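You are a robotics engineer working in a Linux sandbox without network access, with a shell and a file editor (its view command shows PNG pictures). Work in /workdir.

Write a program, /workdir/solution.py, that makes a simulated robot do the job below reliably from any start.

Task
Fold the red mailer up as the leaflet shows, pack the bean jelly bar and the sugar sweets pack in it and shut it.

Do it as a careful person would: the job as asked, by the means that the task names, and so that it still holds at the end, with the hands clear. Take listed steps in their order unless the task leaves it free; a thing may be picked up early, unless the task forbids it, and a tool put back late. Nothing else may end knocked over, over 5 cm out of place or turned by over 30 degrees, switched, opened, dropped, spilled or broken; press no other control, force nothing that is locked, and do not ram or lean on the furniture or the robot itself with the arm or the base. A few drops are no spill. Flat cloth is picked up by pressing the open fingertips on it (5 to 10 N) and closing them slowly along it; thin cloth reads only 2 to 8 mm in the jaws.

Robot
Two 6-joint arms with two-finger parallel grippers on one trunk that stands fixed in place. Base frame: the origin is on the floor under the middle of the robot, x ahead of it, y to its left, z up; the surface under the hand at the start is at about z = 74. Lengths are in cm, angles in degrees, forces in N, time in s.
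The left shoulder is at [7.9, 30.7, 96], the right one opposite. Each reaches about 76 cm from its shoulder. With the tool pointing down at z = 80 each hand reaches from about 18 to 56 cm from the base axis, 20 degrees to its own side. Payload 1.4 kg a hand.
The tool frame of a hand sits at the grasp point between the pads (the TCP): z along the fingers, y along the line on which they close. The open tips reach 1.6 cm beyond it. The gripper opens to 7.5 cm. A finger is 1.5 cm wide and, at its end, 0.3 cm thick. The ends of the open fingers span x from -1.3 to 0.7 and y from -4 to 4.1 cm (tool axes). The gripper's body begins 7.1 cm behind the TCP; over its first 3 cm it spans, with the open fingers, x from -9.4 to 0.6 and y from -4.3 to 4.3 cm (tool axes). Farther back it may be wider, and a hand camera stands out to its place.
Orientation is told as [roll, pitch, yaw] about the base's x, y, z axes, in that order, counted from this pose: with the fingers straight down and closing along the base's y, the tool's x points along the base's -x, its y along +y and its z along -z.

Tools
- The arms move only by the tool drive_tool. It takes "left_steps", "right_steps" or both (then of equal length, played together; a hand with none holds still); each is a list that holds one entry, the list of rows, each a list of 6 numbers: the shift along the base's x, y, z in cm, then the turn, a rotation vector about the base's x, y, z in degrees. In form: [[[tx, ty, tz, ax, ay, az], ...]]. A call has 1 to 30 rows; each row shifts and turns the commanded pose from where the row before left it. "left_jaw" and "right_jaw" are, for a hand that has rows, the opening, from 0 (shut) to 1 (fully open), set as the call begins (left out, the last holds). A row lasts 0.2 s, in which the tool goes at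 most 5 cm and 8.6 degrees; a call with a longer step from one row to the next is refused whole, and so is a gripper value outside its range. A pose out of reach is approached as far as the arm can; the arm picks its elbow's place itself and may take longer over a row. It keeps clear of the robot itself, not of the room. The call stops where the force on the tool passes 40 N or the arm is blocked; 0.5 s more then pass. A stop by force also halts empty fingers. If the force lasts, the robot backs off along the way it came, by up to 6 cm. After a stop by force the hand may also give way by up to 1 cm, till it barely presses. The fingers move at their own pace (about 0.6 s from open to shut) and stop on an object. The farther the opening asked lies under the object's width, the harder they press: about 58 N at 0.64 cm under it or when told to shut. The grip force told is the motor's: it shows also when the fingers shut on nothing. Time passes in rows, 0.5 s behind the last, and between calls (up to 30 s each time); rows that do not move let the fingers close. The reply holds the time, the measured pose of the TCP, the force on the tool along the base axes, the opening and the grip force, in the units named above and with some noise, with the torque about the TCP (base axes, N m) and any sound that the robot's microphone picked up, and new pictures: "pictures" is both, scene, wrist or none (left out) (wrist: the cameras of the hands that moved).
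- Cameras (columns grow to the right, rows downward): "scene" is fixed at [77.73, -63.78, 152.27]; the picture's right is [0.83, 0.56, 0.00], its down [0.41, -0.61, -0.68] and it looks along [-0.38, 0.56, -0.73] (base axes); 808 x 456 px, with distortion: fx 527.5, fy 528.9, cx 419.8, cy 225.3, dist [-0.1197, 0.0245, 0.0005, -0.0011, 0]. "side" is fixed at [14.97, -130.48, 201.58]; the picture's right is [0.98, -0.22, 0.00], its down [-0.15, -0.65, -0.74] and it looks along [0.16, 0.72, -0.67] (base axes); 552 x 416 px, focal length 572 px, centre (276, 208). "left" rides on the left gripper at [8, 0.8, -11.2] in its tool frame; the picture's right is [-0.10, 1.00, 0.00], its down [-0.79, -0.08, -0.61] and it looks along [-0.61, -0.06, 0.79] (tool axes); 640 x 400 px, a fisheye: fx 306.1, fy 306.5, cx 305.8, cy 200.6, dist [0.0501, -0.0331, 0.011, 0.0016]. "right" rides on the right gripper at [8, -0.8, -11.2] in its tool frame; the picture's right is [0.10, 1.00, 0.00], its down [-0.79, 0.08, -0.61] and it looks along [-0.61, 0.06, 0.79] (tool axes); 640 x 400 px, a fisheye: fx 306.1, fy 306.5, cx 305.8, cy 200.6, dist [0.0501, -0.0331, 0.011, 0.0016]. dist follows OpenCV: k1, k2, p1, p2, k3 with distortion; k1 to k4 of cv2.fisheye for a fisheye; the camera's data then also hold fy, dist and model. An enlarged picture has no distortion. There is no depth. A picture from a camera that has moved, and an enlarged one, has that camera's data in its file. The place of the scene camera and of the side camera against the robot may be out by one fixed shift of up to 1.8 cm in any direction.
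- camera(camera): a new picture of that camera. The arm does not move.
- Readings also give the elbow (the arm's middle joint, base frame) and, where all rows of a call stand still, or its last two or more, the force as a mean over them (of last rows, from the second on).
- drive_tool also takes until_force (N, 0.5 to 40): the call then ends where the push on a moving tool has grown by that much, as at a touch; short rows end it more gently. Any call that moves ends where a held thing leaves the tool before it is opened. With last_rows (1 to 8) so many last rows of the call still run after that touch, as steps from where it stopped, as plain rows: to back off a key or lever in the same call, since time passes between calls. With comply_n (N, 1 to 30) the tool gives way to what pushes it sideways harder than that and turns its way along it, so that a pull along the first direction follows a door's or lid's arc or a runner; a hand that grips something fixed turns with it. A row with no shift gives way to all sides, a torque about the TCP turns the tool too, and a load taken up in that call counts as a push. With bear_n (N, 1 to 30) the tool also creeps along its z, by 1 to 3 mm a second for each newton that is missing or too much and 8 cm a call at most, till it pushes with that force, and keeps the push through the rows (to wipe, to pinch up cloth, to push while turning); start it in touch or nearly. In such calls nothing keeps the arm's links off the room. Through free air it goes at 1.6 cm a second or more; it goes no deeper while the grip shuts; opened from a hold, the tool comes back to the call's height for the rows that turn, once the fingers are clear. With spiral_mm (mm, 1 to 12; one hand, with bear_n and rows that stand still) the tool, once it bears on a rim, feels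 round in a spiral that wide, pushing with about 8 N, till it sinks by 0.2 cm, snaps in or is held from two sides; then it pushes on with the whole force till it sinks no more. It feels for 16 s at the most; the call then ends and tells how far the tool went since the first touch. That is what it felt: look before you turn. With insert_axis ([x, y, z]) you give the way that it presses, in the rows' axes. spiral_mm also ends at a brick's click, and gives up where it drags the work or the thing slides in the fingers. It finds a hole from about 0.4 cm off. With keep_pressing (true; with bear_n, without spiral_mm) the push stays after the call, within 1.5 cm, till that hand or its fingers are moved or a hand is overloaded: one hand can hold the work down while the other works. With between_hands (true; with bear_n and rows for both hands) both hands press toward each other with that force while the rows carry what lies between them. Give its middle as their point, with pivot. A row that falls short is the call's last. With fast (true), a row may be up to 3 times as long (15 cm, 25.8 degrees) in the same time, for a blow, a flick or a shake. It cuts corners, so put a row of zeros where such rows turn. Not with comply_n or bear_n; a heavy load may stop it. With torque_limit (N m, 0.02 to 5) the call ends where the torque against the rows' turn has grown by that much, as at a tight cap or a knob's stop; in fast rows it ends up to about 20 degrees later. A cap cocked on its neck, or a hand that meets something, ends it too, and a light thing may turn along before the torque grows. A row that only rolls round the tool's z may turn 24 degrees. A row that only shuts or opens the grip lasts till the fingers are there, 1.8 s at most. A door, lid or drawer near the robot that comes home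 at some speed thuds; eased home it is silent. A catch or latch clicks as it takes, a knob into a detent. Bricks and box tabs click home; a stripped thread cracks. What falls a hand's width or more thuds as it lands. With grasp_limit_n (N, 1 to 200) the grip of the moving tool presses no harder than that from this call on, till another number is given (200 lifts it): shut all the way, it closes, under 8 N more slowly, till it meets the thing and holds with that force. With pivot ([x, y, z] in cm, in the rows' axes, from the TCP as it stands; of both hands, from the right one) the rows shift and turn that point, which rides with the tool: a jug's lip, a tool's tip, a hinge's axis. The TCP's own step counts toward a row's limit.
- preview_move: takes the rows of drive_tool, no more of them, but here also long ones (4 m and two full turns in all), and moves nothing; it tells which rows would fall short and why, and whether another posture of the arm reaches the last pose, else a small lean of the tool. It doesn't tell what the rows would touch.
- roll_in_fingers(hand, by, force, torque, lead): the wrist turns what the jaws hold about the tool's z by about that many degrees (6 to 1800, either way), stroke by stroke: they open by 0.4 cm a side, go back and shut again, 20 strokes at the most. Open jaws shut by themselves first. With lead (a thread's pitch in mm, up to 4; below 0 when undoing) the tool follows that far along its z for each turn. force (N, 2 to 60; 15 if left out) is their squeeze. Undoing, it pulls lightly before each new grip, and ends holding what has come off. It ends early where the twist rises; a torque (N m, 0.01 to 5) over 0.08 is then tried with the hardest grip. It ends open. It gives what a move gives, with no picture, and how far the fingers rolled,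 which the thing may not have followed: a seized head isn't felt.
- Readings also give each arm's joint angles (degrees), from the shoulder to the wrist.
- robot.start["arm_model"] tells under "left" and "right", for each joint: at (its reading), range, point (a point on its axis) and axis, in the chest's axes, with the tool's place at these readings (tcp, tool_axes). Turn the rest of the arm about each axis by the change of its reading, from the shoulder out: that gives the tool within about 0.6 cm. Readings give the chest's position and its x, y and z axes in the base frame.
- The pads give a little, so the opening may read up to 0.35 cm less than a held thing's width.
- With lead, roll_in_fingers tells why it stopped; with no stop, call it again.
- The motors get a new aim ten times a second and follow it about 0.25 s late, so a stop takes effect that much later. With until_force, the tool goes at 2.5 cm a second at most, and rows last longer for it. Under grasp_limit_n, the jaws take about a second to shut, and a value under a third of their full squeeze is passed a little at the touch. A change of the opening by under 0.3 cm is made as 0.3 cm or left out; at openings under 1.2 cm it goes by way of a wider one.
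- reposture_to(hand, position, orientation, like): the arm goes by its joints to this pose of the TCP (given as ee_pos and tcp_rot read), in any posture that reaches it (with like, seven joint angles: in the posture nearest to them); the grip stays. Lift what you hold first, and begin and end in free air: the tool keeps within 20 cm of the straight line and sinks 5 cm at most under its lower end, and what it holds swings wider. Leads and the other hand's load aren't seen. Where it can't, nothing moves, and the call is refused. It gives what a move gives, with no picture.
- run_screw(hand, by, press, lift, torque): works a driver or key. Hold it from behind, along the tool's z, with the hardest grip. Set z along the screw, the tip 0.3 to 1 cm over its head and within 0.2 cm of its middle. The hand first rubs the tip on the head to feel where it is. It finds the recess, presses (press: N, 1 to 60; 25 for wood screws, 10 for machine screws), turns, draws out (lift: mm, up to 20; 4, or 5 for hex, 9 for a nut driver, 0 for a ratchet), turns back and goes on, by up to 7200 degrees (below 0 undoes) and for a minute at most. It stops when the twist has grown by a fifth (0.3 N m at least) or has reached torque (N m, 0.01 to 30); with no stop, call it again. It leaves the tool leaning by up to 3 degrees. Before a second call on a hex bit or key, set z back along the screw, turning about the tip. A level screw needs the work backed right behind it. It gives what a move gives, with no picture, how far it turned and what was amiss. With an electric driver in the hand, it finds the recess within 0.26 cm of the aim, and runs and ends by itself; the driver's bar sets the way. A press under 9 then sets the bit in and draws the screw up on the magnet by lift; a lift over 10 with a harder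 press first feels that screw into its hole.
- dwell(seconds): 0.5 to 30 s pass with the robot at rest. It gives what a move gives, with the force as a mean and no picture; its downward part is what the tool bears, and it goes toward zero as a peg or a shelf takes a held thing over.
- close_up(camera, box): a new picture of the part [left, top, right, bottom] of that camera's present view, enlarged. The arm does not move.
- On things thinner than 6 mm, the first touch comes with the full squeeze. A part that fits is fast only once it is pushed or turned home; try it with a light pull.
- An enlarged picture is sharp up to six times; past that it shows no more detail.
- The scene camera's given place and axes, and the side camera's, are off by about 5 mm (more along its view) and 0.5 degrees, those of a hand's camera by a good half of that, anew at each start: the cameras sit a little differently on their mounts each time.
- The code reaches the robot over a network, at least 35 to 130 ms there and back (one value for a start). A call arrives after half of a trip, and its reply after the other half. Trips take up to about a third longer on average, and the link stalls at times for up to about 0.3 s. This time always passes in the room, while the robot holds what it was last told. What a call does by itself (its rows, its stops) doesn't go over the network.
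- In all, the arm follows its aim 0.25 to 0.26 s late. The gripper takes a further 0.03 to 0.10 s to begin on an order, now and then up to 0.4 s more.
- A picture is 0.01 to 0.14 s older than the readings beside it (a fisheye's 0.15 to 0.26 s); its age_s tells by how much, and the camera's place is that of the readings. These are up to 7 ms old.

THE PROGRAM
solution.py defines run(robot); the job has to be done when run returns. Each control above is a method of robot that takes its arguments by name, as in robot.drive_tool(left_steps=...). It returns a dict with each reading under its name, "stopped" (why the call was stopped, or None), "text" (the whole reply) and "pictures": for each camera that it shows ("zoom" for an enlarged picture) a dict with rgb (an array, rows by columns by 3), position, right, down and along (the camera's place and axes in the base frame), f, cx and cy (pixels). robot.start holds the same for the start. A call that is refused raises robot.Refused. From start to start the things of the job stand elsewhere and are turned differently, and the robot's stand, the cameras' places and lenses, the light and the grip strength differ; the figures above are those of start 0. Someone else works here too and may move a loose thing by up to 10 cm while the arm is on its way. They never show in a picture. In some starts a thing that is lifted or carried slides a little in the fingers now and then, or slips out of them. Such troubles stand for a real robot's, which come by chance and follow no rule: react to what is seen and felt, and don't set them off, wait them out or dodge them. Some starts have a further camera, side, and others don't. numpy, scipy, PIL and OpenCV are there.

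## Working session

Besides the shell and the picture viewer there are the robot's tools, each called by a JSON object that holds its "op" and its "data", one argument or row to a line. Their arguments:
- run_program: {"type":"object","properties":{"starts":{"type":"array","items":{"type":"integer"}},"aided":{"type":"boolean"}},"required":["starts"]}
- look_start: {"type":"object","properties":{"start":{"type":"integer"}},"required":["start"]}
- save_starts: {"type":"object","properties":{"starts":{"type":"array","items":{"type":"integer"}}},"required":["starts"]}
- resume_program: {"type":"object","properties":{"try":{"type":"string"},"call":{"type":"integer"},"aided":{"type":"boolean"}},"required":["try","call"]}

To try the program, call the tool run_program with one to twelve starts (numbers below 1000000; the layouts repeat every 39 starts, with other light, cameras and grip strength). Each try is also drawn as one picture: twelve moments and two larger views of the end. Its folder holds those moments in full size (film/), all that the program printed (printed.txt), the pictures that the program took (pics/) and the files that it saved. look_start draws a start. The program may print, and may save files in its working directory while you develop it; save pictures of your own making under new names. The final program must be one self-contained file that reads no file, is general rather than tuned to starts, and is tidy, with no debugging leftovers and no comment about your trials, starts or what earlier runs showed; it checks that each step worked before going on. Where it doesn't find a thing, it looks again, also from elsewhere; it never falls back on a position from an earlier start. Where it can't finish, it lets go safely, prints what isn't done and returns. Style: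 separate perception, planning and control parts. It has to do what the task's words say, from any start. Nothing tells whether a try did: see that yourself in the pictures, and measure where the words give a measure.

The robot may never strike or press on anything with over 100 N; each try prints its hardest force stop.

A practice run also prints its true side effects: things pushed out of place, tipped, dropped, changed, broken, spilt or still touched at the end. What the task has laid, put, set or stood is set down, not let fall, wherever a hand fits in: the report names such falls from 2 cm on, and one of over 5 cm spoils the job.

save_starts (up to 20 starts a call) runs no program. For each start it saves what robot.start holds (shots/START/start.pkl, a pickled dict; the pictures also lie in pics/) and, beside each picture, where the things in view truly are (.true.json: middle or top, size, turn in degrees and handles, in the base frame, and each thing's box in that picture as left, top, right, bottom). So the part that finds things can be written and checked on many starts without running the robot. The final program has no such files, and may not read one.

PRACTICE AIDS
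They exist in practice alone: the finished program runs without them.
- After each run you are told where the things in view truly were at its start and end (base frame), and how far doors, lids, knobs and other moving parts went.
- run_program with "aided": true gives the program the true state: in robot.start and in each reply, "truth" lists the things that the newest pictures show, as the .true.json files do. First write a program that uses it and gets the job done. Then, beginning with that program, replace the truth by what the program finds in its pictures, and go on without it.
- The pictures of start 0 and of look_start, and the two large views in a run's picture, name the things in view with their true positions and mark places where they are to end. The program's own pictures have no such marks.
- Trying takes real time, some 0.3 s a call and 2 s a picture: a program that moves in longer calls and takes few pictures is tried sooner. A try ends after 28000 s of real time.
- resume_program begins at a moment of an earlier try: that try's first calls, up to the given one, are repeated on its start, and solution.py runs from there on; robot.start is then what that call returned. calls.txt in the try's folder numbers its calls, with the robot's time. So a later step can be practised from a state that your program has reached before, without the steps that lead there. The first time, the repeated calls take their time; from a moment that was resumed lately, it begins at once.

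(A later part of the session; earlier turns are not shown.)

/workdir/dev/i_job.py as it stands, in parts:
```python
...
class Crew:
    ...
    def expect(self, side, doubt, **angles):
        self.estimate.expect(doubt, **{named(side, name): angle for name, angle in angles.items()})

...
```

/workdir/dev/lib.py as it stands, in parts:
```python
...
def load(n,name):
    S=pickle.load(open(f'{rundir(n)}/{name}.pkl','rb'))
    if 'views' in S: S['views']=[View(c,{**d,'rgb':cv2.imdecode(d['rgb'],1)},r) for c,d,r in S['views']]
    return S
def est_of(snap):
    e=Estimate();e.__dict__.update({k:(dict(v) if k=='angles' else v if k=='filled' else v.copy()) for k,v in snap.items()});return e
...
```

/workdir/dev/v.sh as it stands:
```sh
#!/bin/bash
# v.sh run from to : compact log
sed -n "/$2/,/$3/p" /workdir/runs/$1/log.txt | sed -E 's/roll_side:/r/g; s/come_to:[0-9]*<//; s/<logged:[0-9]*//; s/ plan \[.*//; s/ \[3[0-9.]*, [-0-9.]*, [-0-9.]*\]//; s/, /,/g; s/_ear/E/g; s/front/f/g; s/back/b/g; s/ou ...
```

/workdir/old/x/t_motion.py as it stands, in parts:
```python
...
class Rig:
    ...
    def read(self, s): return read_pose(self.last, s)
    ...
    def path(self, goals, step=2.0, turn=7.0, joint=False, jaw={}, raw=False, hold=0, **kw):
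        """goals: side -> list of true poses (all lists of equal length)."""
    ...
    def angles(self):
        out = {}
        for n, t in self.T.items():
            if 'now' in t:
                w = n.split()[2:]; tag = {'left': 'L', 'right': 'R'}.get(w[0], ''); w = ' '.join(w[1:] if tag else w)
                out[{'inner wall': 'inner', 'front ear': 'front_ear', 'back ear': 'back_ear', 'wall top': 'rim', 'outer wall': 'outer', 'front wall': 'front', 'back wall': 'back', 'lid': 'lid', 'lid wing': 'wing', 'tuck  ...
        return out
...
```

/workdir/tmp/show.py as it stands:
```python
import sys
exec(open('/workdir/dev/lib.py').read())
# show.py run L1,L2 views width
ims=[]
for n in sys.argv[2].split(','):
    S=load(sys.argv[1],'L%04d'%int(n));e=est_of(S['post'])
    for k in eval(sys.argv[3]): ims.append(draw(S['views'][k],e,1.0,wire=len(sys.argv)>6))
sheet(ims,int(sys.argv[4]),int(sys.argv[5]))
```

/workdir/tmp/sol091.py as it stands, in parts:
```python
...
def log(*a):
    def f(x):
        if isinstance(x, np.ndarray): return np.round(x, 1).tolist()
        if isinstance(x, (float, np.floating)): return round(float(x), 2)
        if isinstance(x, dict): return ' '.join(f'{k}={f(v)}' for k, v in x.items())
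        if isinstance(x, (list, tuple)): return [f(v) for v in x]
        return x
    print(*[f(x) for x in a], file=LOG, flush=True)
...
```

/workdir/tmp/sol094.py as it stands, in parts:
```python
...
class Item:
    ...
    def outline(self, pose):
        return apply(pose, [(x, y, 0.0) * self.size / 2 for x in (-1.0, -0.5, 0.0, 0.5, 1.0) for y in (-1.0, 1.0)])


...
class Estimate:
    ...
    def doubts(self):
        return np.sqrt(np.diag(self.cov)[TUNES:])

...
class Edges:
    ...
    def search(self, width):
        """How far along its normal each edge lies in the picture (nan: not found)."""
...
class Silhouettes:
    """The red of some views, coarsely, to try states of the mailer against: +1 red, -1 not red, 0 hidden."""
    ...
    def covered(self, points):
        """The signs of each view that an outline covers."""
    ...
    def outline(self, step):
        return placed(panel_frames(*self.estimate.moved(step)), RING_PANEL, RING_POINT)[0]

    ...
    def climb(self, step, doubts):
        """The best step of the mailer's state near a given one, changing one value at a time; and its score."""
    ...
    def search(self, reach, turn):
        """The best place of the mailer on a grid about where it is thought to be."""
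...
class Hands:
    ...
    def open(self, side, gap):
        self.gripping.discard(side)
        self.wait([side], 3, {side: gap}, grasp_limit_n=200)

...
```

{"op": "run_program", "data": {
  "starts": [1048,23,26],
  "aided": true
}}

```text
start 1048: the program ran to its end; ended at 120 s after 67 calls; force stops 0; side effects: none; picture: runs/096_start1048/film.png
truly, at the start (base frame, cm): red mailer middle [41.9, 0.7, 74.1], turned -82.0 degrees; bean jelly bar middle [71.5, 28.5, 74.9], turned -64.0 degrees; red mailer inside top [42.3, 0.7, 74.3], turned -82.0 degrees; sugar sweets pack middle [62.5, -21.6, 74.9], turned -139.0 degrees; red mailer left inner wall middle [39.1, 21.4, 74.1], turned to 0.0 degrees (shut 90.0, open 0.0); red mailer right inner wall middle [44.7, -20.1, 74.1], turned to 0.0 degrees (shut 90.0, open 0.0); red mailer left wall top middle [39.5, 18.0, 74.1], turned to 0.0 degrees (shut 90.0, open 0.0); red mailer left front ear middle [30.5, 12.7, 74.1], turned to -0.0 degrees (shut 90.0, open 0.0); red mailer right wall top middle [44.2, -16.7, 74.1], turned to 0.0 degrees (shut 90.0, open 0.0); red mailer left outer wall middle [40.0, 14.6, 74.1], turned to 0.0 degrees (shut 90.0, open 0.0); red mailer right front ear middle [34.1, -14.0, 74.1], turned to -0.0 degrees (shut 90.0, open 0.0); red mailer right outer wall middle [43.7, -13.2, 74.1], turned to 0.0 degrees (shut 90.0, open 0.0)
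truly, at the end (base frame, cm): red mailer middle [41.8, 0.6, 74.1], turned -82.0 degrees; bean jelly bar middle [44.2, 38.5, 74.9], turned 0.0 degrees; red mailer inside top [42.2, 0.7, 74.3], turned -82.0 degrees; sugar sweets pack middle [44.2, -38.6, 74.9], turned 180.0 degrees; red mailer left inner wall middle [39.0, 21.4, 74.2], turned to 0.0 degrees (shut 90.0, open 0.0); red mailer left wall top middle [39.4, 18.0, 74.1], turned to 0.0 degrees (shut 90.0, open 0.0); red mailer right front ear middle [34.1, -14.0, 74.1], turned to 0.0 degrees (shut 90.0, open 0.0); red mailer right inner wall middle [44.7, -20.1, 74.2], turned to -0.0 degrees (shut 90.0, open 0.0); red mailer left front ear middle [30.4, 12.7, 74.1], turned to 0.0 degrees (shut 90.0, open 0.0); red mailer left outer wall middle [39.9, 14.5, 74.1], turned to 0.0 degrees (shut 90.0, open 0.0); red mailer right wall top middle [44.2, -16.7, 74.2], turned to -0.0 degrees (shut 90.0, open 0.0); red mailer right outer wall middle [43.7, -13.2, 74.1], turned to 0.0 degrees (shut 90.0, open 0.0); red mailer left back ear middle [49.6, 15.3, 74.2], turned to 0.0 degrees (shut 90.0, open 0.0); red mailer right back ear middle [53.2, -11.4, 74.2], turned to 0.0 degrees (shut 90.0, open 0.0); red mailer front wall middle [32.1, -0.7, 74.1], turned to 0.0 degrees (shut 90.0, open 0.0); red mailer left lid wing middle [59.6, 15.2, 74.2], turned to 0.0 degrees (shut 90.0, open 0.0)
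truly, parts that move: red mailer left inner wall turns from 90 (shut) to 0 (open) degrees: 0 at the start, 0 to 0 on the way, 0 at the end; red mailer right inner wall turns from 90 (shut) to 0 (open) degrees: 0 at the start, 0 to 0 on the way, -0 at the end; red mailer left wall top turns from 90 (shut) to 0 (open) degrees: 0 at the start, 0 to 0 on the way, 0 at the end; red mailer left front ear turns from 90 (shut) to 0 (open) degrees: -0 at the start, -0 to -0 on the way, 0 at the end; red mailer right wall top turns from 90 (shut) to 0 (open) degrees: 0 at the start, 0 to 0 on the way, -0 at the end; red mailer left outer wall turns from 90 (shut) to 0 (open) degrees: 0 at the start, 0 to 0 on the way, 0 at the end; red mailer right front ear turns from 90 (shut) to 0 (open) degrees: -0 at the start, -0 to -0 on the way, 0 at the end; red mailer right outer wall turns from 90 (shut) to 0 (open) degrees: 0 at the start, 0 to 0 on the way, 0 at the end

start 23: the program ran to its end; ended at 103 s after 57 calls; force stops 0; side effects: none; picture: runs/096_start23/film.png
truly, at the start (base frame, cm): red mailer middle [26.0, 14.7, 74.1], turned -105.0 degrees; bean jelly bar middle [46.5, 39.4, 74.9], turned -156.0 degrees; red mailer inside top [26.3, 14.6, 74.3], turned -105.0 degrees; sugar sweets pack middle [25.3, -37.3, 74.9], turned 164.0 degrees; red mailer left inner wall middle [31.4, 34.9, 74.1], turned to 0.0 degrees (shut 90.0, open 0.0); red mailer left wall top middle [30.5, 31.6, 74.1], turned to 0.0 degrees (shut 90.0, open 0.0); red mailer left front ear middle [20.1, 30.2, 74.1], turned to -0.0 degrees (shut 90.0, open 0.0); red mailer left outer wall middle [29.6, 28.2, 74.1], turned to 0.0 degrees (shut 90.0, open 0.0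); red mailer right inner wall middle [20.5, -5.5, 74.1], turned to 0.0 degrees (shut 90.0, open 0.0); red mailer left back ear middle [38.8, 25.2, 74.1], turned to 0.0 degrees (shut 90.0, open 0.0); red mailer right wall top middle [21.4, -2.2, 74.1], turned to 0.0 degrees (shut 90.0, open 0.0); red mailer right back ear middle [31.8, -0.9, 74.1], turned to 0.0 degrees (shut 90.0, open 0.0); red mailer right lid wing middle [41.7, -2.1, 74.1], turned to 0.0 degrees (shut 90.0, open 0.0)
truly, at the end (base frame, cm): red mailer middle [26.0, 14.7, 74.1], turned -105.0 degrees; bean jelly bar middle [50.2, 38.3, 74.9], turned 179.0 degrees; red mailer inside top [26.3, 14.6, 74.3], turned -105.0 degrees; sugar sweets pack middle [45.1, -39.2, 74.9], turned 179.0 degrees; red mailer left wall top middle [30.5, 31.6, 74.1], turned to 0.0 degrees (shut 90.0, open 0.0); red mailer left outer wall middle [29.6, 28.2, 74.1], turned to 0.0 degrees (shut 90.0, open 0.0); red mailer left inner wall middle [31.4, 34.9, 74.1], turned to 0.0 degrees (shut 90.0, open 0.0); red mailer left back ear middle [38.8, 25.2, 74.1], turned to 0.0 degrees (shut 90.0, open 0.0); red mailer left front ear middle [20.1, 30.2, 74.1], turned to -0.0 degrees (shut 90.0, open 0.0); red mailer back wall middle [35.4, 12.1, 74.1], turned to -0.0 degrees (shut 90.0, open 0.0); red mailer front wall middle [16.5, 17.2, 74.1], turned to 0.0 degrees (shut 90.0, open 0.0); red mailer left lid wing middle [48.0, 21.2, 74.1], turned to 0.0 degrees (shut 90.0, open 0.0); red mailer lid middle [44.7, 9.6, 74.1], turned to 0.0 degrees (shut 90.0, open 0.0); red mailer right inner wall middle [20.5, -5.5, 74.1], turned to 0.0 degrees (shut 90.0, open 0.0); red mailer right wall top middle [21.4, -2.2, 74.1],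 turned to 0.0 degrees (shut 90.0, open 0.0); red mailer right back ear middle [31.8, -0.9, 74.1], turned to 0.0 degrees (shut 90.0, open 0.0)
truly, parts that move: red mailer left inner wall turns from 90 (shut) to 0 (open) degrees: 0 at the start, 0 to 0 on the way, 0 at the end; red mailer left wall top turns from 90 (shut) to 0 (open) degrees: 0 at the start, 0 to 0 on the way, 0 at the end; red mailer left front ear turns from 90 (shut) to 0 (open) degrees: -0 at the start, -0 to -0 on the way, -0 at the end; red mailer left outer wall turns from 90 (shut) to 0 (open) degrees: 0 at the start, 0 to 0 on the way, 0 at the end; red mailer right inner wall turns from 90 (shut) to 0 (open) degrees: 0 at the start, 0 to 0 on the way, 0 at the end; red mailer left back ear turns from 90 (shut) to 0 (open) degrees: 0 at the start, 0 to 0 on the way, 0 at the end; red mailer right wall top turns from 90 (shut) to 0 (open) degrees: 0 at the start, 0 to 0 on the way, 0 at the end; red mailer right back ear turns from 90 (shut) to 0 (open) degrees: 0 at the start, 0 to 0 on the way, 0 at the end

start 26: the program ran to its end; ended at 136 s after 73 calls; force stops 0; side effects: none; picture: runs/096_start26/film.png
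truly, at the start (base frame, cm): red mailer middle [47.1, 0.8, 74.1], turned 81.0 degrees; bean jelly bar middle [67.7, 27.8, 74.9], turned 81.0 degrees; red mailer inside top [46.7, 0.8, 74.3], turned 81.0 degrees; sugar sweets pack middle [60.8, -32.5, 74.9], turned -103.0 degrees; red mailer right lid wing middle [29.5, 15.6, 74.1], turned to 0.0 degrees (shut 90.0, open 0.0); red mailer right back ear middle [39.5, 15.5, 74.1], turned to 0.0 degrees (shut 90.0, open 0.0); red mailer left inner wall middle [43.9, -19.9, 74.1], turned to 0.0 degrees (shut 90.0, open 0.0); red mailer right inner wall middle [50.2, 21.4, 74.1], turned to 0.0 degrees (shut 90.0, open 0.0); red mailer right wall top middle [49.7, 18.0, 74.1], turned to 0.0 degrees (shut 90.0, open 0.0); red mailer left wall top middle [44.4, -16.5, 74.1], turned to 0.0 degrees (shut 90.0, open 0.0); red mailer right outer wall middle [49.2, 14.6, 74.1], turned to 0.0 degrees (shut 90.0, open 0.0)
truly, at the end (base frame, cm): red mailer middle [43.8, 1.7, 74.2], turned 94.0 degrees; bean jelly bar middle [44.5, 38.4, 74.9], turned -1.0 degrees; red mailer inside top [43.4, 1.7, 74.3], turned 94.0 degrees; sugar sweets pack middle [44.2, -38.8, 74.9], turned 0.0 degrees; red mailer right inner wall middle [42.3, 22.6, 74.2], turned to 0.0 degrees (shut 90.0, open 0.0); red mailer right wall top middle [42.5, 19.2, 74.2], turned to -0.0 degrees (shut 90.0, open 0.0); red mailer right back ear middle [33.2, 14.4, 74.2], turned to 0.0 degrees (shut 90.0, open 0.0); red mailer right outer wall middle [42.8, 15.7, 74.2], turned to 0.0 degrees (shut 90.0, open 0.0); red mailer left inner wall middle [45.4, -19.1, 74.2], turned to 0.0 degrees (shut 90.0, open 0.0); red mailer right lid wing middle [23.4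, 12.3, 74.1], turned to 0.0 degrees (shut 90.0, open 0.0); red mailer left back ear middle [35.2, -12.5, 74.2], turned to 0.0 degrees (shut 90.0, open 0.0); red mailer left lid wing middle [25.2, -11.8, 74.1], turned to 0.0 degrees (shut 90.0, open 0.0); red mailer left wall top middle [45.1, -15.7, 74.2], turned to 0.0 degrees (shut 90.0, open 0.0); red mailer left outer wall middle [44.9, -12.2, 74.2], turned to 0.0 degrees (shut 90.0, open 0.0); red mailer right front ear middle [52.5, 15.9, 74.2], turned to 0.0 degrees (shut 90.0, open 0.0); red mailer back wall middle [34.0, 1.0, 74.2], turned to -0.0 degrees (shut 90.0, open 0.0)
truly, parts that move: red mailer right lid wing turns from 90 (shut) to 0 (open) degrees: 0 at the start, 0 to 0 on the way, 0 at the end; red mailer right back ear turns from 90 (shut) to 0 (open) degrees: 0 at the start, 0 to 0 on the way, 0 at the end; red mailer left inner wall turns from 90 (shut) to 0 (open) degrees: 0 at the start, 0 to 0 on the way, 0 at the end; red mailer right inner wall turns from 90 (shut) to 0 (open) degrees: 0 at the start, 0 to 0 on the way, 0 at the end; red mailer right wall top turns from 90 (shut) to 0 (open) degrees: 0 at the start, 0 to 0 on the way, -0 at the end; red mailer left wall top turns from 90 (shut) to 0 (open) degrees: 0 at the start, 0 to 0 on the way, 0 at the end; red mailer right outer wall turns from 90 (shut) to 0 (open) degrees: 0 at the start, 0 to 0 on the way, 0 at the end; red mailer lid turns from 90 (shut) to 0 (open) degrees: -0 at the start, -0 to -0 on the way, -0 at the end
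```

```bash
cd /workdir; for r in 096_start1048 096_start23 096_start26; do echo "# $r"; cut -c1-150 runs/$r/log.txt; done; cat tmp/rival.txt
```

```text
# 096_start1048
[4] 0s survey:1771 [41.8, 1.0, 7.5] off [-0.0, 0.3, -0.1]  m0.95/0.07 3s 
[21] 32s tune_arms:1782<survey:1775 [41.0, 0.7, 7.9] off [-0.9, 0.1, 0.2]  m0.73/0.00 0s 
  [33] bean scene 0.89 [70.7, 28.9, -64.5] true [71.5, 28.5, 74.9] -64.0 0 
  [34] suga scene 0.87 [61.6, -21.5, -138.5] true [62.5, -21.6, 74.9] -139.0 0 
== [34] set the bean jelly bar aside #0
  [36] bean left 0.78 [70.7, 28.8, -64.5] true [71.5, 28.5, 74.9] -64.0 0 
  [38] bean left 0.76 [62.6, 25.1, -64.0] true [63.4, 24.4, 74.9] -64.0 0 
  [40] bean left 0.58 [62.4, 25.2, -64.5] true [63.4, 24.4, 74.9] -64.0 0 
  [41] bean scene 0.47 [39.5, 5.9, 7.5] true [63.4, 24.4, 74.9] -64.0 0 
  [42] bean side 0.72 [62.7, 24.7, -65.5] true [63.4, 24.4, 74.9] -64.0 0 
  [54] bean left 0.68 [43.7, 39.2, 0.0] true [44.2, 38.5, 74.9] 0.0 0 
== [55] set the sugar sweets pack aside #0
  [57] suga right 0.82 [61.5, -21.5, -140.0] true [62.5, -21.6, 74.9] -139.0 0 
  [66] suga right 0.87 [43.6, -38.8, 180.0] true [44.2, -38.6, 74.9] 180.0 0 
== [67] until bend the back crease
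END 67 calls 120.4 s; real 113 cpu 17
# 096_start23
[4] 0s survey:1771 [25.5, 15.3, -14.8] off -  m0.94/0.07 2s 
[21] 32s tune_arms:1782<survey:1775 [24.9, 14.9, -14.5] off [-1.0, 0.3, 0.7]  m0.96/0.00 0s 
  [33] bean scene 0.82 [45.4, 40.3, -155.5] true [46.5, 39.4, 74.9] -156.0 0 
  [34] suga scene 0.79 [24.9, -37.2, 164.5] true [25.3, -37.3, 74.9] 164.0 0 
== [34] set the bean jelly bar aside #0
  [36] bean left 0.89 [45.1, 40.1, -155.5] true [46.5, 39.4, 74.9] -156.0 0 
  [45] bean left 0.91 [48.9, 38.9, 180.0] true [50.2, 38.3, 74.9] 179.0 0 
== [46] set the sugar sweets pack aside #0
  [48] suga right 0.75 [24.7, -37.4, 164.5] true [25.3, -37.3, 74.9] 164.0 0 
  [54] ! slack -4 right set_aside:1863<logged:2490<_hpersist:2491
  [56] suga right 0.84 [44.3, -39.0, 180.0] true [45.1, -39.2, 74.9] 179.0 0 
== [57] until bend the back crease
END 57 calls 102.6 s; real 94 cpu 13
# 096_start26
[4] 0s survey:1771 [47.1, 0.8, 171.5] off [0.0, 0.0, 0.2]  m0.95/0.06 3s 
[21] 32s tune_arms:1782<survey:1775 [46.6, 0.9, 171.6] off [-0.5, 0.2, 0.2]  m0.90/0.00 0s 
  [33] bean scene 0.80 [67.2, 28.3, 80.0] true [67.7, 27.8, 74.9] 81.0 0 
  [34] suga scene 0.88 [60.5, -32.4, -103.0] true [60.8, -32.5, 74.9] -103.0 0 
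== [34] set the bean jelly bar aside #0
  [36] bean left 0.85 [67.1, 28.3, 81.5] true [67.7, 27.8, 74.9] 81.0 0 
  [38] bean left 0.85 [58.7, 29.5, 81.5] true [59.1, 29.0, 74.9] 81.0 0 
  [40] bean left 0.88 [58.5, 29.5, 81.5] true [59.1, 29.0, 74.9] 81.0 0 
  [42] bean left 0.87 [51.5, 30.7, 81.5] true [52.1, 30.2, 74.9] 81.0 0 
  [44] bean left 0.85 [51.5, 30.7, 81.5] true [52.1, 30.2, 74.9] 81.0 0 
  [54] bean left 0.89 [43.7, 39.0, -1.5] true [44.5, 38.4, 74.9] -1.0 0 
== [55] set the sugar sweets pack aside #0
  [57] suga right 0.90 [60.5, -32.1, -103.0] true [60.8, -32.5, 74.9] -103.0 0 
  [59] suga right 0.89 [52.3, -41.1, -70.0] true [52.7, -41.0, 74.9] -69.0 0 
  [61] suga right 0.88 [52.2, -41.1, -68.5] true [52.7, -41.0, 74.9] -69.0 0 
  [72] suga right 0.88 [43.8, -38.9, 0.0] true [44.2, -38.8, 74.9] 0.0 0 
== [73] until bend the back crease
END 73 calls 136.4 s; real 132 cpu 19
095_start1044 228 front_earL exp 85 riv -12 true 88.0 diff -9 [6, 8, -37]
095_start1044 252 front_earL exp 85 riv -2 true 90.0 diff 1 [0, 3, -1]
095_start1044 288 back_earL exp 85 riv -1 true 18.7 diff -220 [-46, -9, -187]
095_start1044 320 back_earL exp 85 riv 20 true 83.6 diff 89 [0, 0, 71]
095_start1044 356 front_earR exp 85 riv -13 true 90.8 diff 20 [0, 4, 2]
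095_start1044 386 back_earR exp 85 riv 1 true 85.2 diff 149 [2, 0, 143]
091_start14 201 front_earL exp 85 riv -13 true 87.6 diff 14 [0, 1, 3]
091_start14 234 back_earL exp 85 riv 1 true 84.0 diff 140 [5, -17, 139]
091_start14 268 front_earR exp 85 riv -13 true 90.4 diff 17 [2, 0, 2]
091_start14 301 back_earR exp 85 riv -1 true 87.1 diff 134 [3, 0, 113]
091_start14 330 outerR exp 46 riv 0 true 51.3 diff 610 [11, 156, 285]
091_start14 441 outerL exp 46 riv 0 true None diff 488 [9, 37, 314]
091_start14 576 wingR exp 87 riv -1 true 92.3 diff 245 [64, 4, 169]
091_start14 614 wingL exp 87 riv 2 true 84.2 diff 167 [91, 9, 49]
091_start15 189 front_earL exp 85 riv -11 true 88.3 diff 54 [12, 38, -2]
091_start15 222 back_earL exp 85 riv -0 true 83.2 diff 111 [-28, 52, 81]
091_start15 258 front_earR exp 85 riv -12 true 90.2 diff 114 [0, 100, 0]
091_start15 291 back_earR exp 85 riv 1 true 86.0 diff 128 [0, 0, 124]
091_start15 319 outerR exp 46 riv 0 true 51.8 diff 822 [10, 395, 276]
091_start15 431 outerL exp 46 riv 0 true None diff 673 [60, 141, 375]
091_start15 574 wingR exp 87 riv 1 true 89.3 diff 287 [104, 0, 160]
091_start15 614 wingL exp 87 riv 2 true 88.2 diff 195 [-2, 17, 82]
091_start16 205 front_earL exp 85 riv -12 true 88.7 diff 8 [0, -2, 2]
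091_start16 241 back_earL exp 85 riv 0 true 89.3 diff 236 [29, 28, 161]
091_start16 276 front_earR exp 85 riv -11 true 90.9 diff 13 [-23, -3, 33]
091_start16 307 back_earR exp 85 riv 1 true 84.8 diff 164 [12, -11, 147]
091_start16 336 outerR exp 46 riv 0 true 52.2 diff 427 [-10, 10, 286]
091_start16 446 outerL exp 46 riv 0 true None diff 499 [9, 70, 275]
091_start16 585 wingR exp 87 riv 2 true 86.8 diff 198 [0, 9, 99]
091_start16 626 wingL exp 87 riv -0 true 89.4 diff 211 [33, -6, 174]
091_start17 204 front_earL exp 85 riv -12 true 89.3 diff 22 [-6, -3, 23]
091_start17 235 back_earL exp 85 riv 0 true 83.9 diff 168 [2, -5, 157]
091_start17 270 front_earR exp 85 riv -13 true 89.1 diff 19 [1, 0, 1]
091_start17 303 back_earR exp 85 riv -0 true 84.8 diff 167 [12, 3, 116]
091_start17 354 outerR exp 46 riv 0 true 51.6 diff 511 [103, 40, 214]
091_start17 464 outerL exp 46 riv 0 true None diff 500 [20, 3, 357]
091_start17 604 wingR exp 87 riv 0 true 91.8 diff 206 [8, 0, 80]
091_start17 644 wingL exp 87 riv 2 true 87.7 diff 295 [74, 48, 96]
091_start18 187 front_earL exp 85 riv -13 true 88.1 diff 13 [0, 0, 0]
091_start18 220 back_earL exp 85 riv 0 true 82.8 diff 156 [23, 2, 118]
091_start18 255 front_earR exp 85 riv -13 true 91.2 diff 18 [0, 0, 1]
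091_start18 288 back_earR exp 85 riv 2 true 85.8 diff 207 [47, -49, 218]
091_start18 319 outerR exp 46 riv 0 true 51.3 diff 417 [10, 13, 281]
091_start18 492 outerL exp 46 riv 0 true None diff 519 [-8, 93, 318]
091_start18 631 wingR exp 87 riv -0 true 88.2 diff 260 [-11, 68, 100]
091_start18 670 wingL exp 87 riv 2 true 85.3 diff 111 [21, -12, 101]
091_start19 196 front_earL exp 85 riv -12 true 87.6 diff 16 [1, 0, 0]
091_start19 228 back_earL exp 85 riv 0 true 84.6 diff 157 [8, -2, 146]
091_start19 263 front_earR exp 85 riv -13 true 90.0 diff 22 [3, 36, -32]
091_start19 296 back_earR exp 85 riv 1 true 85.6 diff 140 [36, -9, 94]
091_start19 325 outerR exp 46 riv 0 true 51.8 diff 466 [17, 67, 252]
091_start19 497 outerL exp 46 riv 0 true None diff 597 [120, 2, 384]
091_start19 634 wingR exp 87 riv 0 true 87.8 diff 251 [111, -1, 135]
091_start19 671 wingL exp 87 riv 2 true 87.0 diff 230 [0, 30, 194]
091_start20 219 front_earL exp 85 riv -10 true 90.6 diff 7 [0, 0, 0]
091_start20 250 back_earL exp 85 riv 0 true 84.9 diff 138 [34, 33, 61]
091_start20 284 front_earR exp 85 riv -11 true 89.7 diff 13 [0, 0, 3]
091_start20 307 front_earR exp 85 riv -1 true 93.4 diff 4 [1, 10, -8]
091_start20 340 back_earR exp 85 riv 1 true 84.3 diff 136 [16, 15, 108]
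091_start20 369 outerR exp 46 riv 0 true 50.3 diff 583 [148, 53, 253]
091_start20 477 outerL exp 46 riv 0 true None diff 481 [9, 3, 370]
091_start20 614 wingR exp 87 riv -1 true 86.9 diff 186 [-2, -1, 123]
091_start20 654 wingL exp 87 riv 2 true 87.7 diff 245 [40, 44, 76]
091_start21 275 front_earL exp 85 riv -11 true 88.1 diff 10 [0, 0, 0]
091_start21 308 back_earL exp 85 riv 0 true 84.5 diff 202 [36, 1, 163]
091_start21 343 front_earR exp 85 riv -10 true 90.4 diff 12 [0, 0, 2]
091_start21 376 back_earR exp 85 riv -0 true 84.1 diff 172 [7, 1, 130]
091_start21 407 outerR exp 46 riv 0 true 53.0 diff 519 [73, 84, 253]
091_start21 520 outerL exp 46 riv 0 true None diff 470 [9, 27, 324]
091_start21 660 wingR exp 87 riv 1 true 88.5 diff 271 [98, -4, 80]
091_start21 705 wingL exp 93 riv -0 true 97.6 diff 264 [1, 48, 100]
091_start22 213 front_earL exp 85 riv -13 true 89.0 diff 20 [1, 2, 5]
091_start22 246 back_earL exp 85 riv 0 true 90.1 diff 195 [0, 3, 173]
091_start22 282 front_earR exp 85 riv -12 true 92.0 diff 14 [0, 0, 3]
091_start22 315 back_earR exp 85 riv -0 true 84.4 diff 133 [-11, 29, 103]
091_start22 346 outerR exp 46 riv 0 true 50.7 diff 483 [7, 59, 321]
091_start22 474 outerL exp 46 riv 0 true None diff 683 [33, 198, 325]
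091_start22 613 wingR exp 87 riv -1 true 88.1 diff 170 [-3, -3, 81]
091_start22 654 wingL exp 87 riv -0 true 85.4 diff 262 [148, 0, 112]
091_start23 237 front_earL exp 85 riv -12 true 87.8 diff 1 [-4, -31, 24]
091_start23 267 back_earL exp 85 riv 0 true 84.3 diff 153 [0, 4, 125]
091_start23 300 front_earR exp 85 riv -12 true 90.0 diff 11 [0, 0, 0]
091_start23 333 back_earR exp 85 riv 1 true 84.7 diff 136 [-17, 5, 136]
091_start23 360 outerR exp 46 riv 0 true 50.6 diff 535 [6, 80, 354]
091_start23 464 outerL exp 46 riv 0 true None diff 488 [-7, 0, 355]
091_start23 649 wingR exp 87 riv 2 true 92.2 diff 125 [0, 6, 119]
091_start23 690 wingL exp 87 riv 2 true 89.3 diff 189 [3, 61, 75]
```

```bash
cd /workdir; cat > tmp/rival2.py <<'EOF'
exec(open('/workdir/dev/lib.py').read())
for run in sys.argv[1:]:
    d='/workdir/runs/'+run
    n='%d.%s'%(int(run[:3]),run.split('start')[1]); ear=None
    for line in open(d+'/log.txt'):
        if line.startswith('=='):
            m=re.search(r'fold the (left|right) back ear',line); ear=m and 'front_ear'+m[1][0].upper(); continue
        m=re.match(r'\[(\d+)\] \d+s (\w+):\d+<(\w+)',line)
        if not m or not ear or not os.path.exists(d+'/L%04d.pkl'%int(m[1])): continue
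        S=load(n,'L%04d'%int(m[1]))
        e=est_of(S['post']); e.expect(8.0,**{ear:87.0})
        change=np.r_[0,0,0,[({ear:-12.0}).get(k,a)-a for k,a in e.angles.items()]]
        sil=Silhouettes(e,S['views'])
        a,b=sil.climb(0*change,e.doubts()),sil.climb(change,e.doubts())
        per=[int(x.sum()-y.sum()) for x,y in zip(sil.covered(sil.outline(a[0])),sil.covered(sil.outline(b[0])))]
        print(run,m[1],m[2],m[3],ear,'diff %.0f'%(a[1]-b[1]),per,flush=True)
EOF
python3 tmp/rival2.py 095_start1044 091_start14 091_start15 091_start20; dev/v.sh 095_start1044 'left front ear' 'lock the right' 200
```

```text
095_start1044 256 come_to straighten front_earL diff 77 [11, 7, 53]
095_start1044 264 come_to fold front_earL diff 12 [1, 3, 0]
095_start1044 268 come_to fold front_earL diff 11 [0, 10, 0]
095_start1044 288 fold fold_ear front_earL diff 95 [-18, 4, 53]
095_start1044 292 come_to straighten front_earL diff 113 [9, 23, 81]
095_start1044 296 come_to straighten front_earL diff 39 [2, 0, 10]
095_start1044 303 come_to fold front_earL diff 24 [11, 1, 0]
095_start1044 320 fold fold_ear front_earL diff 137 [0, 0, 44]
095_start1044 360 come_to straighten front_earR diff 66 [-2, 30, 36]
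095_start1044 368 come_to fold front_earR diff 11 [-1, 12, -4]
095_start1044 386 fold fold_ear front_earR diff 156 [6, 3, 67]
091_start14 205 come_to straighten front_earL diff 106 [14, 10, 80]
091_start14 214 come_to fold front_earL diff 6 [-1, 1, 0]
091_start14 234 fold fold_ear front_earL diff 125 [0, 1, 61]
091_start14 272 come_to straighten front_earR diff 94 [12, 43, 36]
091_start14 281 come_to fold front_earR diff 76 [0, 62, 0]
091_start14 301 fold fold_ear front_earR diff 155 [0, 0, 56]
091_start15 193 come_to straighten front_earL diff 140 [0, 51, 71]
091_start15 202 come_to fold front_earL diff 36 [-5, 56, -20]
091_start15 222 fold fold_ear front_earL diff 175 [0, 57, 54]
091_start15 262 come_to straighten front_earR diff 95 [0, 71, 23]
091_start15 271 come_to fold front_earR diff 136 [0, 133, 0]
091_start15 291 fold fold_ear front_earR diff 216 [-3, 87, 38]
091_start20 223 come_to straighten front_earL diff 70 [0, 0, 54]
091_start20 231 come_to fold front_earL diff 0 [0, 0, 0]
091_start20 250 fold fold_ear front_earL diff 139 [0, 0, 51]
091_start20 311 come_to straighten front_earR diff 32 [0, 0, 26]
091_start20 320 come_to fold front_earR diff 0 [0, 0, 0]
091_start20 340 fold fold_ear front_earR diff 202 [6, -8, 125]
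== [197] fold the left f ear in #0
[201] press:1728 off [0.7,0.0,0.5] f=85(T88) 
[209] fold:1743 off [0.8,-0.0,0.5] f=88 
[228] fold:1753<foldE:2006 off [0.9,0.0,0.6] f=88(T79) fEL=-2(T88) BAD
== [228] fold the left f ear in #1
[232] fold:1743 off [0.8,-0.1,0.5] f=81 fEL=-2(T88) BAD
[252] fold:1753<foldE:2006 off [0.9,-0.0,0.6] fEL=85(T90) 
== [252] fold the left b ear in #0
[256] straighten:1995 off [0.7,0.1,0.5] f=78 fEL=83(T90) 
[264] fold:1743 off [0.6,-0.0,0.6] b=54 fEL=82(T90) 
[268] fold:1743 off [0.6,0.0,0.6] f=81 fEL=81(T90) 
[288] fold:1753<foldE:2006 off [0.8,0.1,0.5] b=54(T72) fEL=79(T90) bEL=-1(T19) m0.41/0.15 1s BAD
== [288] fold the left b ear in #1
[292] straighten:1995 off [0.8,0.1,0.5] b=69 lid=4(T-0) fEL=78(T90) bEL=21 
[296] straighten:1995 off [0.7,0.0,0.5] lid=-0 fEL=78(T90) 
[303] fold:1743 off [0.7,0.2,0.6] b=73 fEL=77(T90) 
[320] fold:1753<foldE:2006 off [0.9,0.2,1.0] b=65 fEL=75(T90) bEL=85 BAD
== [320] fold the right f ear in #0
[328] press:1728 off [0.7,-0.2,0.8] fEL=74(T90) BAD
[336] fold:1743 off [0.8,0.0,0.8] fEL=73(T90) BAD
[356] fold:1753<foldE:2006 off [0.8,-0.1,0.7] fER=84(T91) fEL=71(T90) BAD
== [356] fold the right b ear in #0
[360] straighten:1995 off [0.7,-0.1,0.8] fER=82(T91) fEL=69(T90) BAD
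[368] fold:1743 off [0.7,-0.0,0.7] b=74 fER=81(T91) fEL=68(T90) BAD
[386] fold:1753<foldE:2006 off [0.7,-0.1,0.7] b=64 fER=81(T91) bER=87 fEL=67(T90) BAD
== [386] until lock the right side
```

```bash
cd /workdir; awk '$1>=252 && $1<=304' runs/095_start1044/where.txt | grep -v -e camera -e close_up | cut -c1-220; cat > tmp/q.py <<'EOF'
exec(open('/workdir/dev/lib.py').read())
for n in (252,256,264,268,288,292,296,303):
    S=load('95.1044','L%04d'%n)
    a=S['post']['angles'];p=S['prior']['angles']
    print(n,{k:(round(p[k]),round(a[k])) for k in ('back','lid','wingL','tuck','back_earL')},{k[11:]:round(t['now']) for k,t in S['truth'].items() if 'now' in t and any(w in k for w in ('back wall','lid','tuck','left back ear'))})
EOF
python3 tmp/q.py
```

```text
253 545.7 drive_tool  travel:1662<come_to:1675<straighten:1995 l9 p[52.6, 17.2, 84.9] F[-5, -1, 0] g0.0 M[0.0, -0.0, 0.0]
257 548.2 drive_tool  come_to:1679<straighten:1995<fold_ear:2004 l6 p[53.1, 13.3, 82.0] F[-1, 0, 1] g0.0 M[-0.0, -0.0, -0.0]
258 549.2 drive_tool  come_to:1680<straighten:1995<fold_ear:2004 l2 p[53.2, 13.2, 81.8] F[0, 0, 1] g0.0 M[-0.0, 0.0, -0.0]
259 552.8 drive_tool  straighten:1997<fold_ear:2004<logged:2477 l15 p[45.0, 13.4, 84.5] F[4, 1, -1] g0.0 M[0.1, 0.0, -0.0]
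260 555.3 drive_tool  straighten:1998<fold_ear:2004<logged:2477 l10 p[50.9, 16.8, 86.6] F[0, -1, -2] g0.0 M[0.1, 0.0, 0.0]
261 556.9 drive_tool  travel:1662<come_to:1675<fold:1743 l5 p[50.2, 18.4, 81.8] F[-6, 0, 1] g0.0 M[-0.0, -0.0, 0.0]
265 558.8 drive_tool  travel:1662<come_to:1675<fold:1743 l3 p[51.1, 17.9, 80.0] F[-6, -1, 1] g0.0 M[-0.0, 0.0, -0.0]
269 561.4 drive_tool  come_to:1679<fold:1743<fold_ear:2006 l7 p[51.0, 14.1, 75.7] F[2, 1, 3] g0.0 M[0.0, 0.0, -0.0]
270 562.4 drive_tool  come_to:1680<fold:1743<fold_ear:2006 l2 p[51.0, 14.0, 75.7] F[-3, 3, 3] g0.0 M[0.1, 0.0, -0.0]
271 563.3 drive_tool  come_to:1680<fold:1743<fold_ear:2006 l2 p[51.0, 14.0, 75.7] F[-4, 2, 4] g0.0 M[0.0, -0.1, -0.0]
272 564.5 drive_tool  fold:1746<fold_ear:2006<logged:2477 l3 p[49.2, 15.2, 76.6] F[7, 1, -2] g0.0 M[0.1, -0.0, 0.0]
273 565.7 drive_tool  fold:1746<fold_ear:2006<logged:2477 l3 p[47.0, 15.1, 77.7] F[4, 0, -2] g0.0 M[0.1, 0.0, -0.0]
274 566.6 drive_tool  fold:1746<fold_ear:2006<logged:2477 l2 p[46.0, 14.6, 78.7] F[6, 2, -3] g0.0 M[0.1, -0.0, 0.0]
275 567.6 drive_tool  fold:1746<fold_ear:2006<logged:2477 l2 p[45.4, 14.2, 79.4] F[6, 3, -3] g0.0 M[0.1, -0.0, 0.0]
276 568.6 drive_tool  fold:1746<fold_ear:2006<logged:2477 l2 p[45.0, 13.3, 80.0] F[5, 3, -2] g0.0 M[0.1, -0.0, -0.0]
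277 569.6 drive_tool  fold:1746<fold_ear:2006<logged:2477 l2 p[45.1, 12.4, 80.4] F[8, 4, -4] g0.0 M[0.1, 0.0, 0.0]
278 570.7 drive_tool  fold:1746<fold_ear:2006<logged:2477 l2 p[45.4, 11.8, 80.4] F[7, 6, -3] g0.0 M[-0.3, 0.0, -0.0]
279 571.7 drive_tool  fold:1746<fold_ear:2006<logged:2477 l2 p[45.9, 11.1, 80.0] F[6, 8, -3] g0.0 M[-0.3, 0.1, -0.1]
280 572.6 drive_tool  fold:1746<fold_ear:2006<logged:2477 l2 p[46.9, 10.4, 79.7] F[2, 9, -1] g0.0 M[-0.4, 0.1, -0.2]
281 573.6 drive_tool  fold:1746<fold_ear:2006<logged:2477 l2 p[47.8, 9.9, 79.2] F[3, 10, 3] g0.0 M[-0.4, 0.1, -0.2]
282 574.4 drive_tool  fold:1746<fold_ear:2006<logged:2477 l1 p[47.8, 9.9, 79.2] F[4, 8, 2] g0.0 M[-0.4, 0.2, -0.2]
283 589.9 dwell  fold:1747<fold_ear:2006<logged:2477
284 591.9 drive_tool  fold:1750<fold_ear:2006<logged:2477 l7 p[44.9, 13.4, 80.0] F[-3, -1, 1] g0.0 M[-0.0, 0.0, 0.0]
285 593.3 drive_tool  fold:1751<fold_ear:2006<logged:2477 l4 p[44.2, 17.6, 84.0] F[-1, 0, -2] g0.0 M[0.0, 0.0, 0.1]
289 595.6 drive_tool  travel:1662<come_to:1675<straighten:1995 l5 p[52.6, 17.7, 84.0] F[-4, 0, 1] g0.0 M[0.1, -0.0, -0.0]
293 597.9 drive_tool  travel:1662<come_to:1675<straighten:1995 l5 p[50.3, 17.2, 86.8] F[1, 0, -2] g0.0 M[-0.0, 0.0, 0.0]
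297 600.4 drive_tool  come_to:1679<straighten:1995<fold_ear:2004 l6 p[50.4, 13.3, 83.8] F[1, 0, 1] g0.0 M[-0.0, 0.0, -0.0]
298 603.3 drive_tool  straighten:1997<fold_ear:2004<logged:2477 l12 p[45.0, 13.4, 84.7] F[6, 2, -2] g0.0 M[-0.0, -0.0, -0.0]
299 605.9 drive_tool  straighten:1998<fold_ear:2004<logged:2477 l10 p[50.0, 17.0, 86.7] F[-2, -2, -2] g0.0 M[0.1, 0.0, 0.0]
300 607.5 drive_tool  travel:1662<come_to:1675<fold:1743 l5 p[47.5, 19.4, 82.2] F[-5, -1, 0] g0.0 M[-0.0, 0.0, -0.0]
304 610.1 drive_tool  come_to:1679<fold:1743<fold_ear:2006 l7 p[47.6, 15.6, 78.0] F[0, -1, 2] g0.0 M[0.0, 0.0, -0.0]
252 {'back': (59, 59), 'lid': (-1, -1), 'wingL': (0, 0), 'tuck': (-1, 0), 'back_earL': (0, 0)} {'back wall': 59, 'left back ear': 0}
256 {'back': (59, 59), 'lid': (-1, -2), 'wingL': (0, 0), 'tuck': (0, 0), 'back_earL': (0, 0)} {'back wall': 59, 'left back ear': 0, 'left lid wing': 0}
264 {'back': (73, 54), 'lid': (-2, -1), 'wingL': (0, -1), 'tuck': (0, 0), 'back_earL': (0, -1)} {'back wall': 53, 'left back ear': 0, 'left lid wing': -1}
268 {'back': (54, 54), 'lid': (-1, -1), 'wingL': (-1, -1), 'tuck': (0, 0), 'back_earL': (-1, -1)} {'back wall': 53, 'left back ear': 0, 'left lid wing': -1}
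288 {'back': (54, 54), 'lid': (-1, -1), 'wingL': (-1, -1), 'tuck': (0, 0), 'back_earL': (85, -1)} {'back wall': 72, 'left back ear': 19, 'left lid wing': 1}
292 {'back': (54, 69), 'lid': (-1, 4), 'wingL': (-1, -1), 'tuck': (0, -1), 'back_earL': (-1, 21)} {'back wall': 72, 'lid': 0, 'left back ear': 19, 'left lid wing': 1}
296 {'back': (69, 72), 'lid': (4, 0), 'wingL': (-1, 1), 'tuck': (-1, 0), 'back_earL': (21, 20)} {'back wall': 72, 'lid': 0, 'left back ear': 19, 'left lid wing': 1}
303 {'back': (73, 73), 'lid': (0, -1), 'wingL': (1, 1), 'tuck': (0, 0), 'back_earL': (20, 20)} {'back wall': 73, 'left back ear': 19, 'left lid wing': 2}
```

```bash
cd /workdir; sed -n 1,59p dev/c_model.py; python3 tmp/show.py 95.1044 256 '[0,1,2]' 2 640 wire
```

```text
# ----------------------------------------------------------------------------
# The mailer. Its frame lies on the table: origin under the middle of the floor
# panel, x to its right, y to its back (the lid). Outlines are those of the flat
# blank. The floor and the back wall both turn up from the crease between them.
# ----------------------------------------------------------------------------
TABLE, CARD = 74.0, 0.25
HALF_WIDTH, HALF_DEPTH, WALL = 10.83, 6.65, 6.31
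EAR_X, RIM_X, INNER_X, INNER_END = 10.5, 17.13, 17.81, 24.0
LID_Y, TUCK_Y, TUCK_END, WING_X = 12.96, 25.9, 31.7, 9.7


class Panel:
    def __init__(self, name, parent, point, axis, outline):
        self.name, self.parent = name, parent
        self.point = vec(point[0], point[1], CARD / 2)
        self.axis = vec(axis[0], axis[1], 0.0)
        outline = np.array(outline, float)
        following = np.roll(outline, -1, 0)
        if np.sum(outline[:, 0] * following[:, 1] - outline[:, 1] * following[:, 0]) < 0:
            outline = outline[::-1]
        self.outline = outline


def build_panels():
    def both(half):
        return half + [(-x, y) for x, y in half[::-1]]

    front = [(EAR_X, -HALF_DEPTH), (EAR_X, -LID_Y), (1.05, -LID_Y), (0.95, -12.4), (0.5, -11.98)]
    tuck = [(9.2, TUCK_Y), (9.2, 29.8), (9.0, 30.55), (8.5, 31.15), (7.85, 31.55), (7.1, TUCK_END)]
    panels = [
        Panel("floor", None, (0, HALF_DEPTH), (-1, 0), both([(HALF_WIDTH, -HALF_DEPTH), (HALF_WIDTH, HALF_DEPTH)])),
        Panel("front", "floor", (0, -HALF_DEPTH), (-1, 0), both(front)),
        Panel("back", None, (0, HALF_DEPTH), (1, 0), both([(EAR_X, HALF_DEPTH), (EAR_X, LID_Y)])),
        Panel("lid", "back", (0, LID_Y), (1, 0), both([(WING_X, LID_Y), (WING_X, TUCK_Y)])),
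        Panel("tuck", "lid", (0, TUCK_Y), (1, 0), both(tuck)),
    ]
    ear = [(EAR_X, 6.95), (16.3, 6.95), (16.65, 7.4), (16.65, 11.15), (14.2, 12.5), (EAR_X, 12.75)]
    wing = [(WING_X, 13.15), (11.3, 13.8), (12.45, 14.75), (13.45, 15.95), (14.6, 17.85), (15.05, 18.9),
            (15.05, 23.45), (WING_X, 25.35)]

    def strip(x0, y0, x1, y1):
        return [(x0, -y0), (x1, -y1), (x1, y1), (x0, y0)]

    for s, tag in ((1, "R"), (-1, "L")):
        for name, parent, hinge, outline in (
                ("front_ear", "front", EAR_X, [(x, -y) for x, y in ear]),
                ("back_ear", "back", EAR_X, ear),
                ("outer", "floor", HALF_WIDTH, strip(HALF_WIDTH, 6.75, RIM_X, 6.75)),
                ("rim", "outer" + tag, RIM_X, strip(RIM_X, 6.35, INNER_X, 6.33)),
                ("inner", "rim" + tag, INNER_X, strip(INNER_X, 6.33, INNER_END, 6.05)),
                ("wing", "lid", WING_X, wing)):
            panels.append(Panel(name + tag, parent, (s * hinge, 0), (0, -s), [(s * x, y) for x, y in outline]))
    return {panel.name: panel for panel in panels}


PANELS = build_panels()
NAMES = list(PANELS)
```

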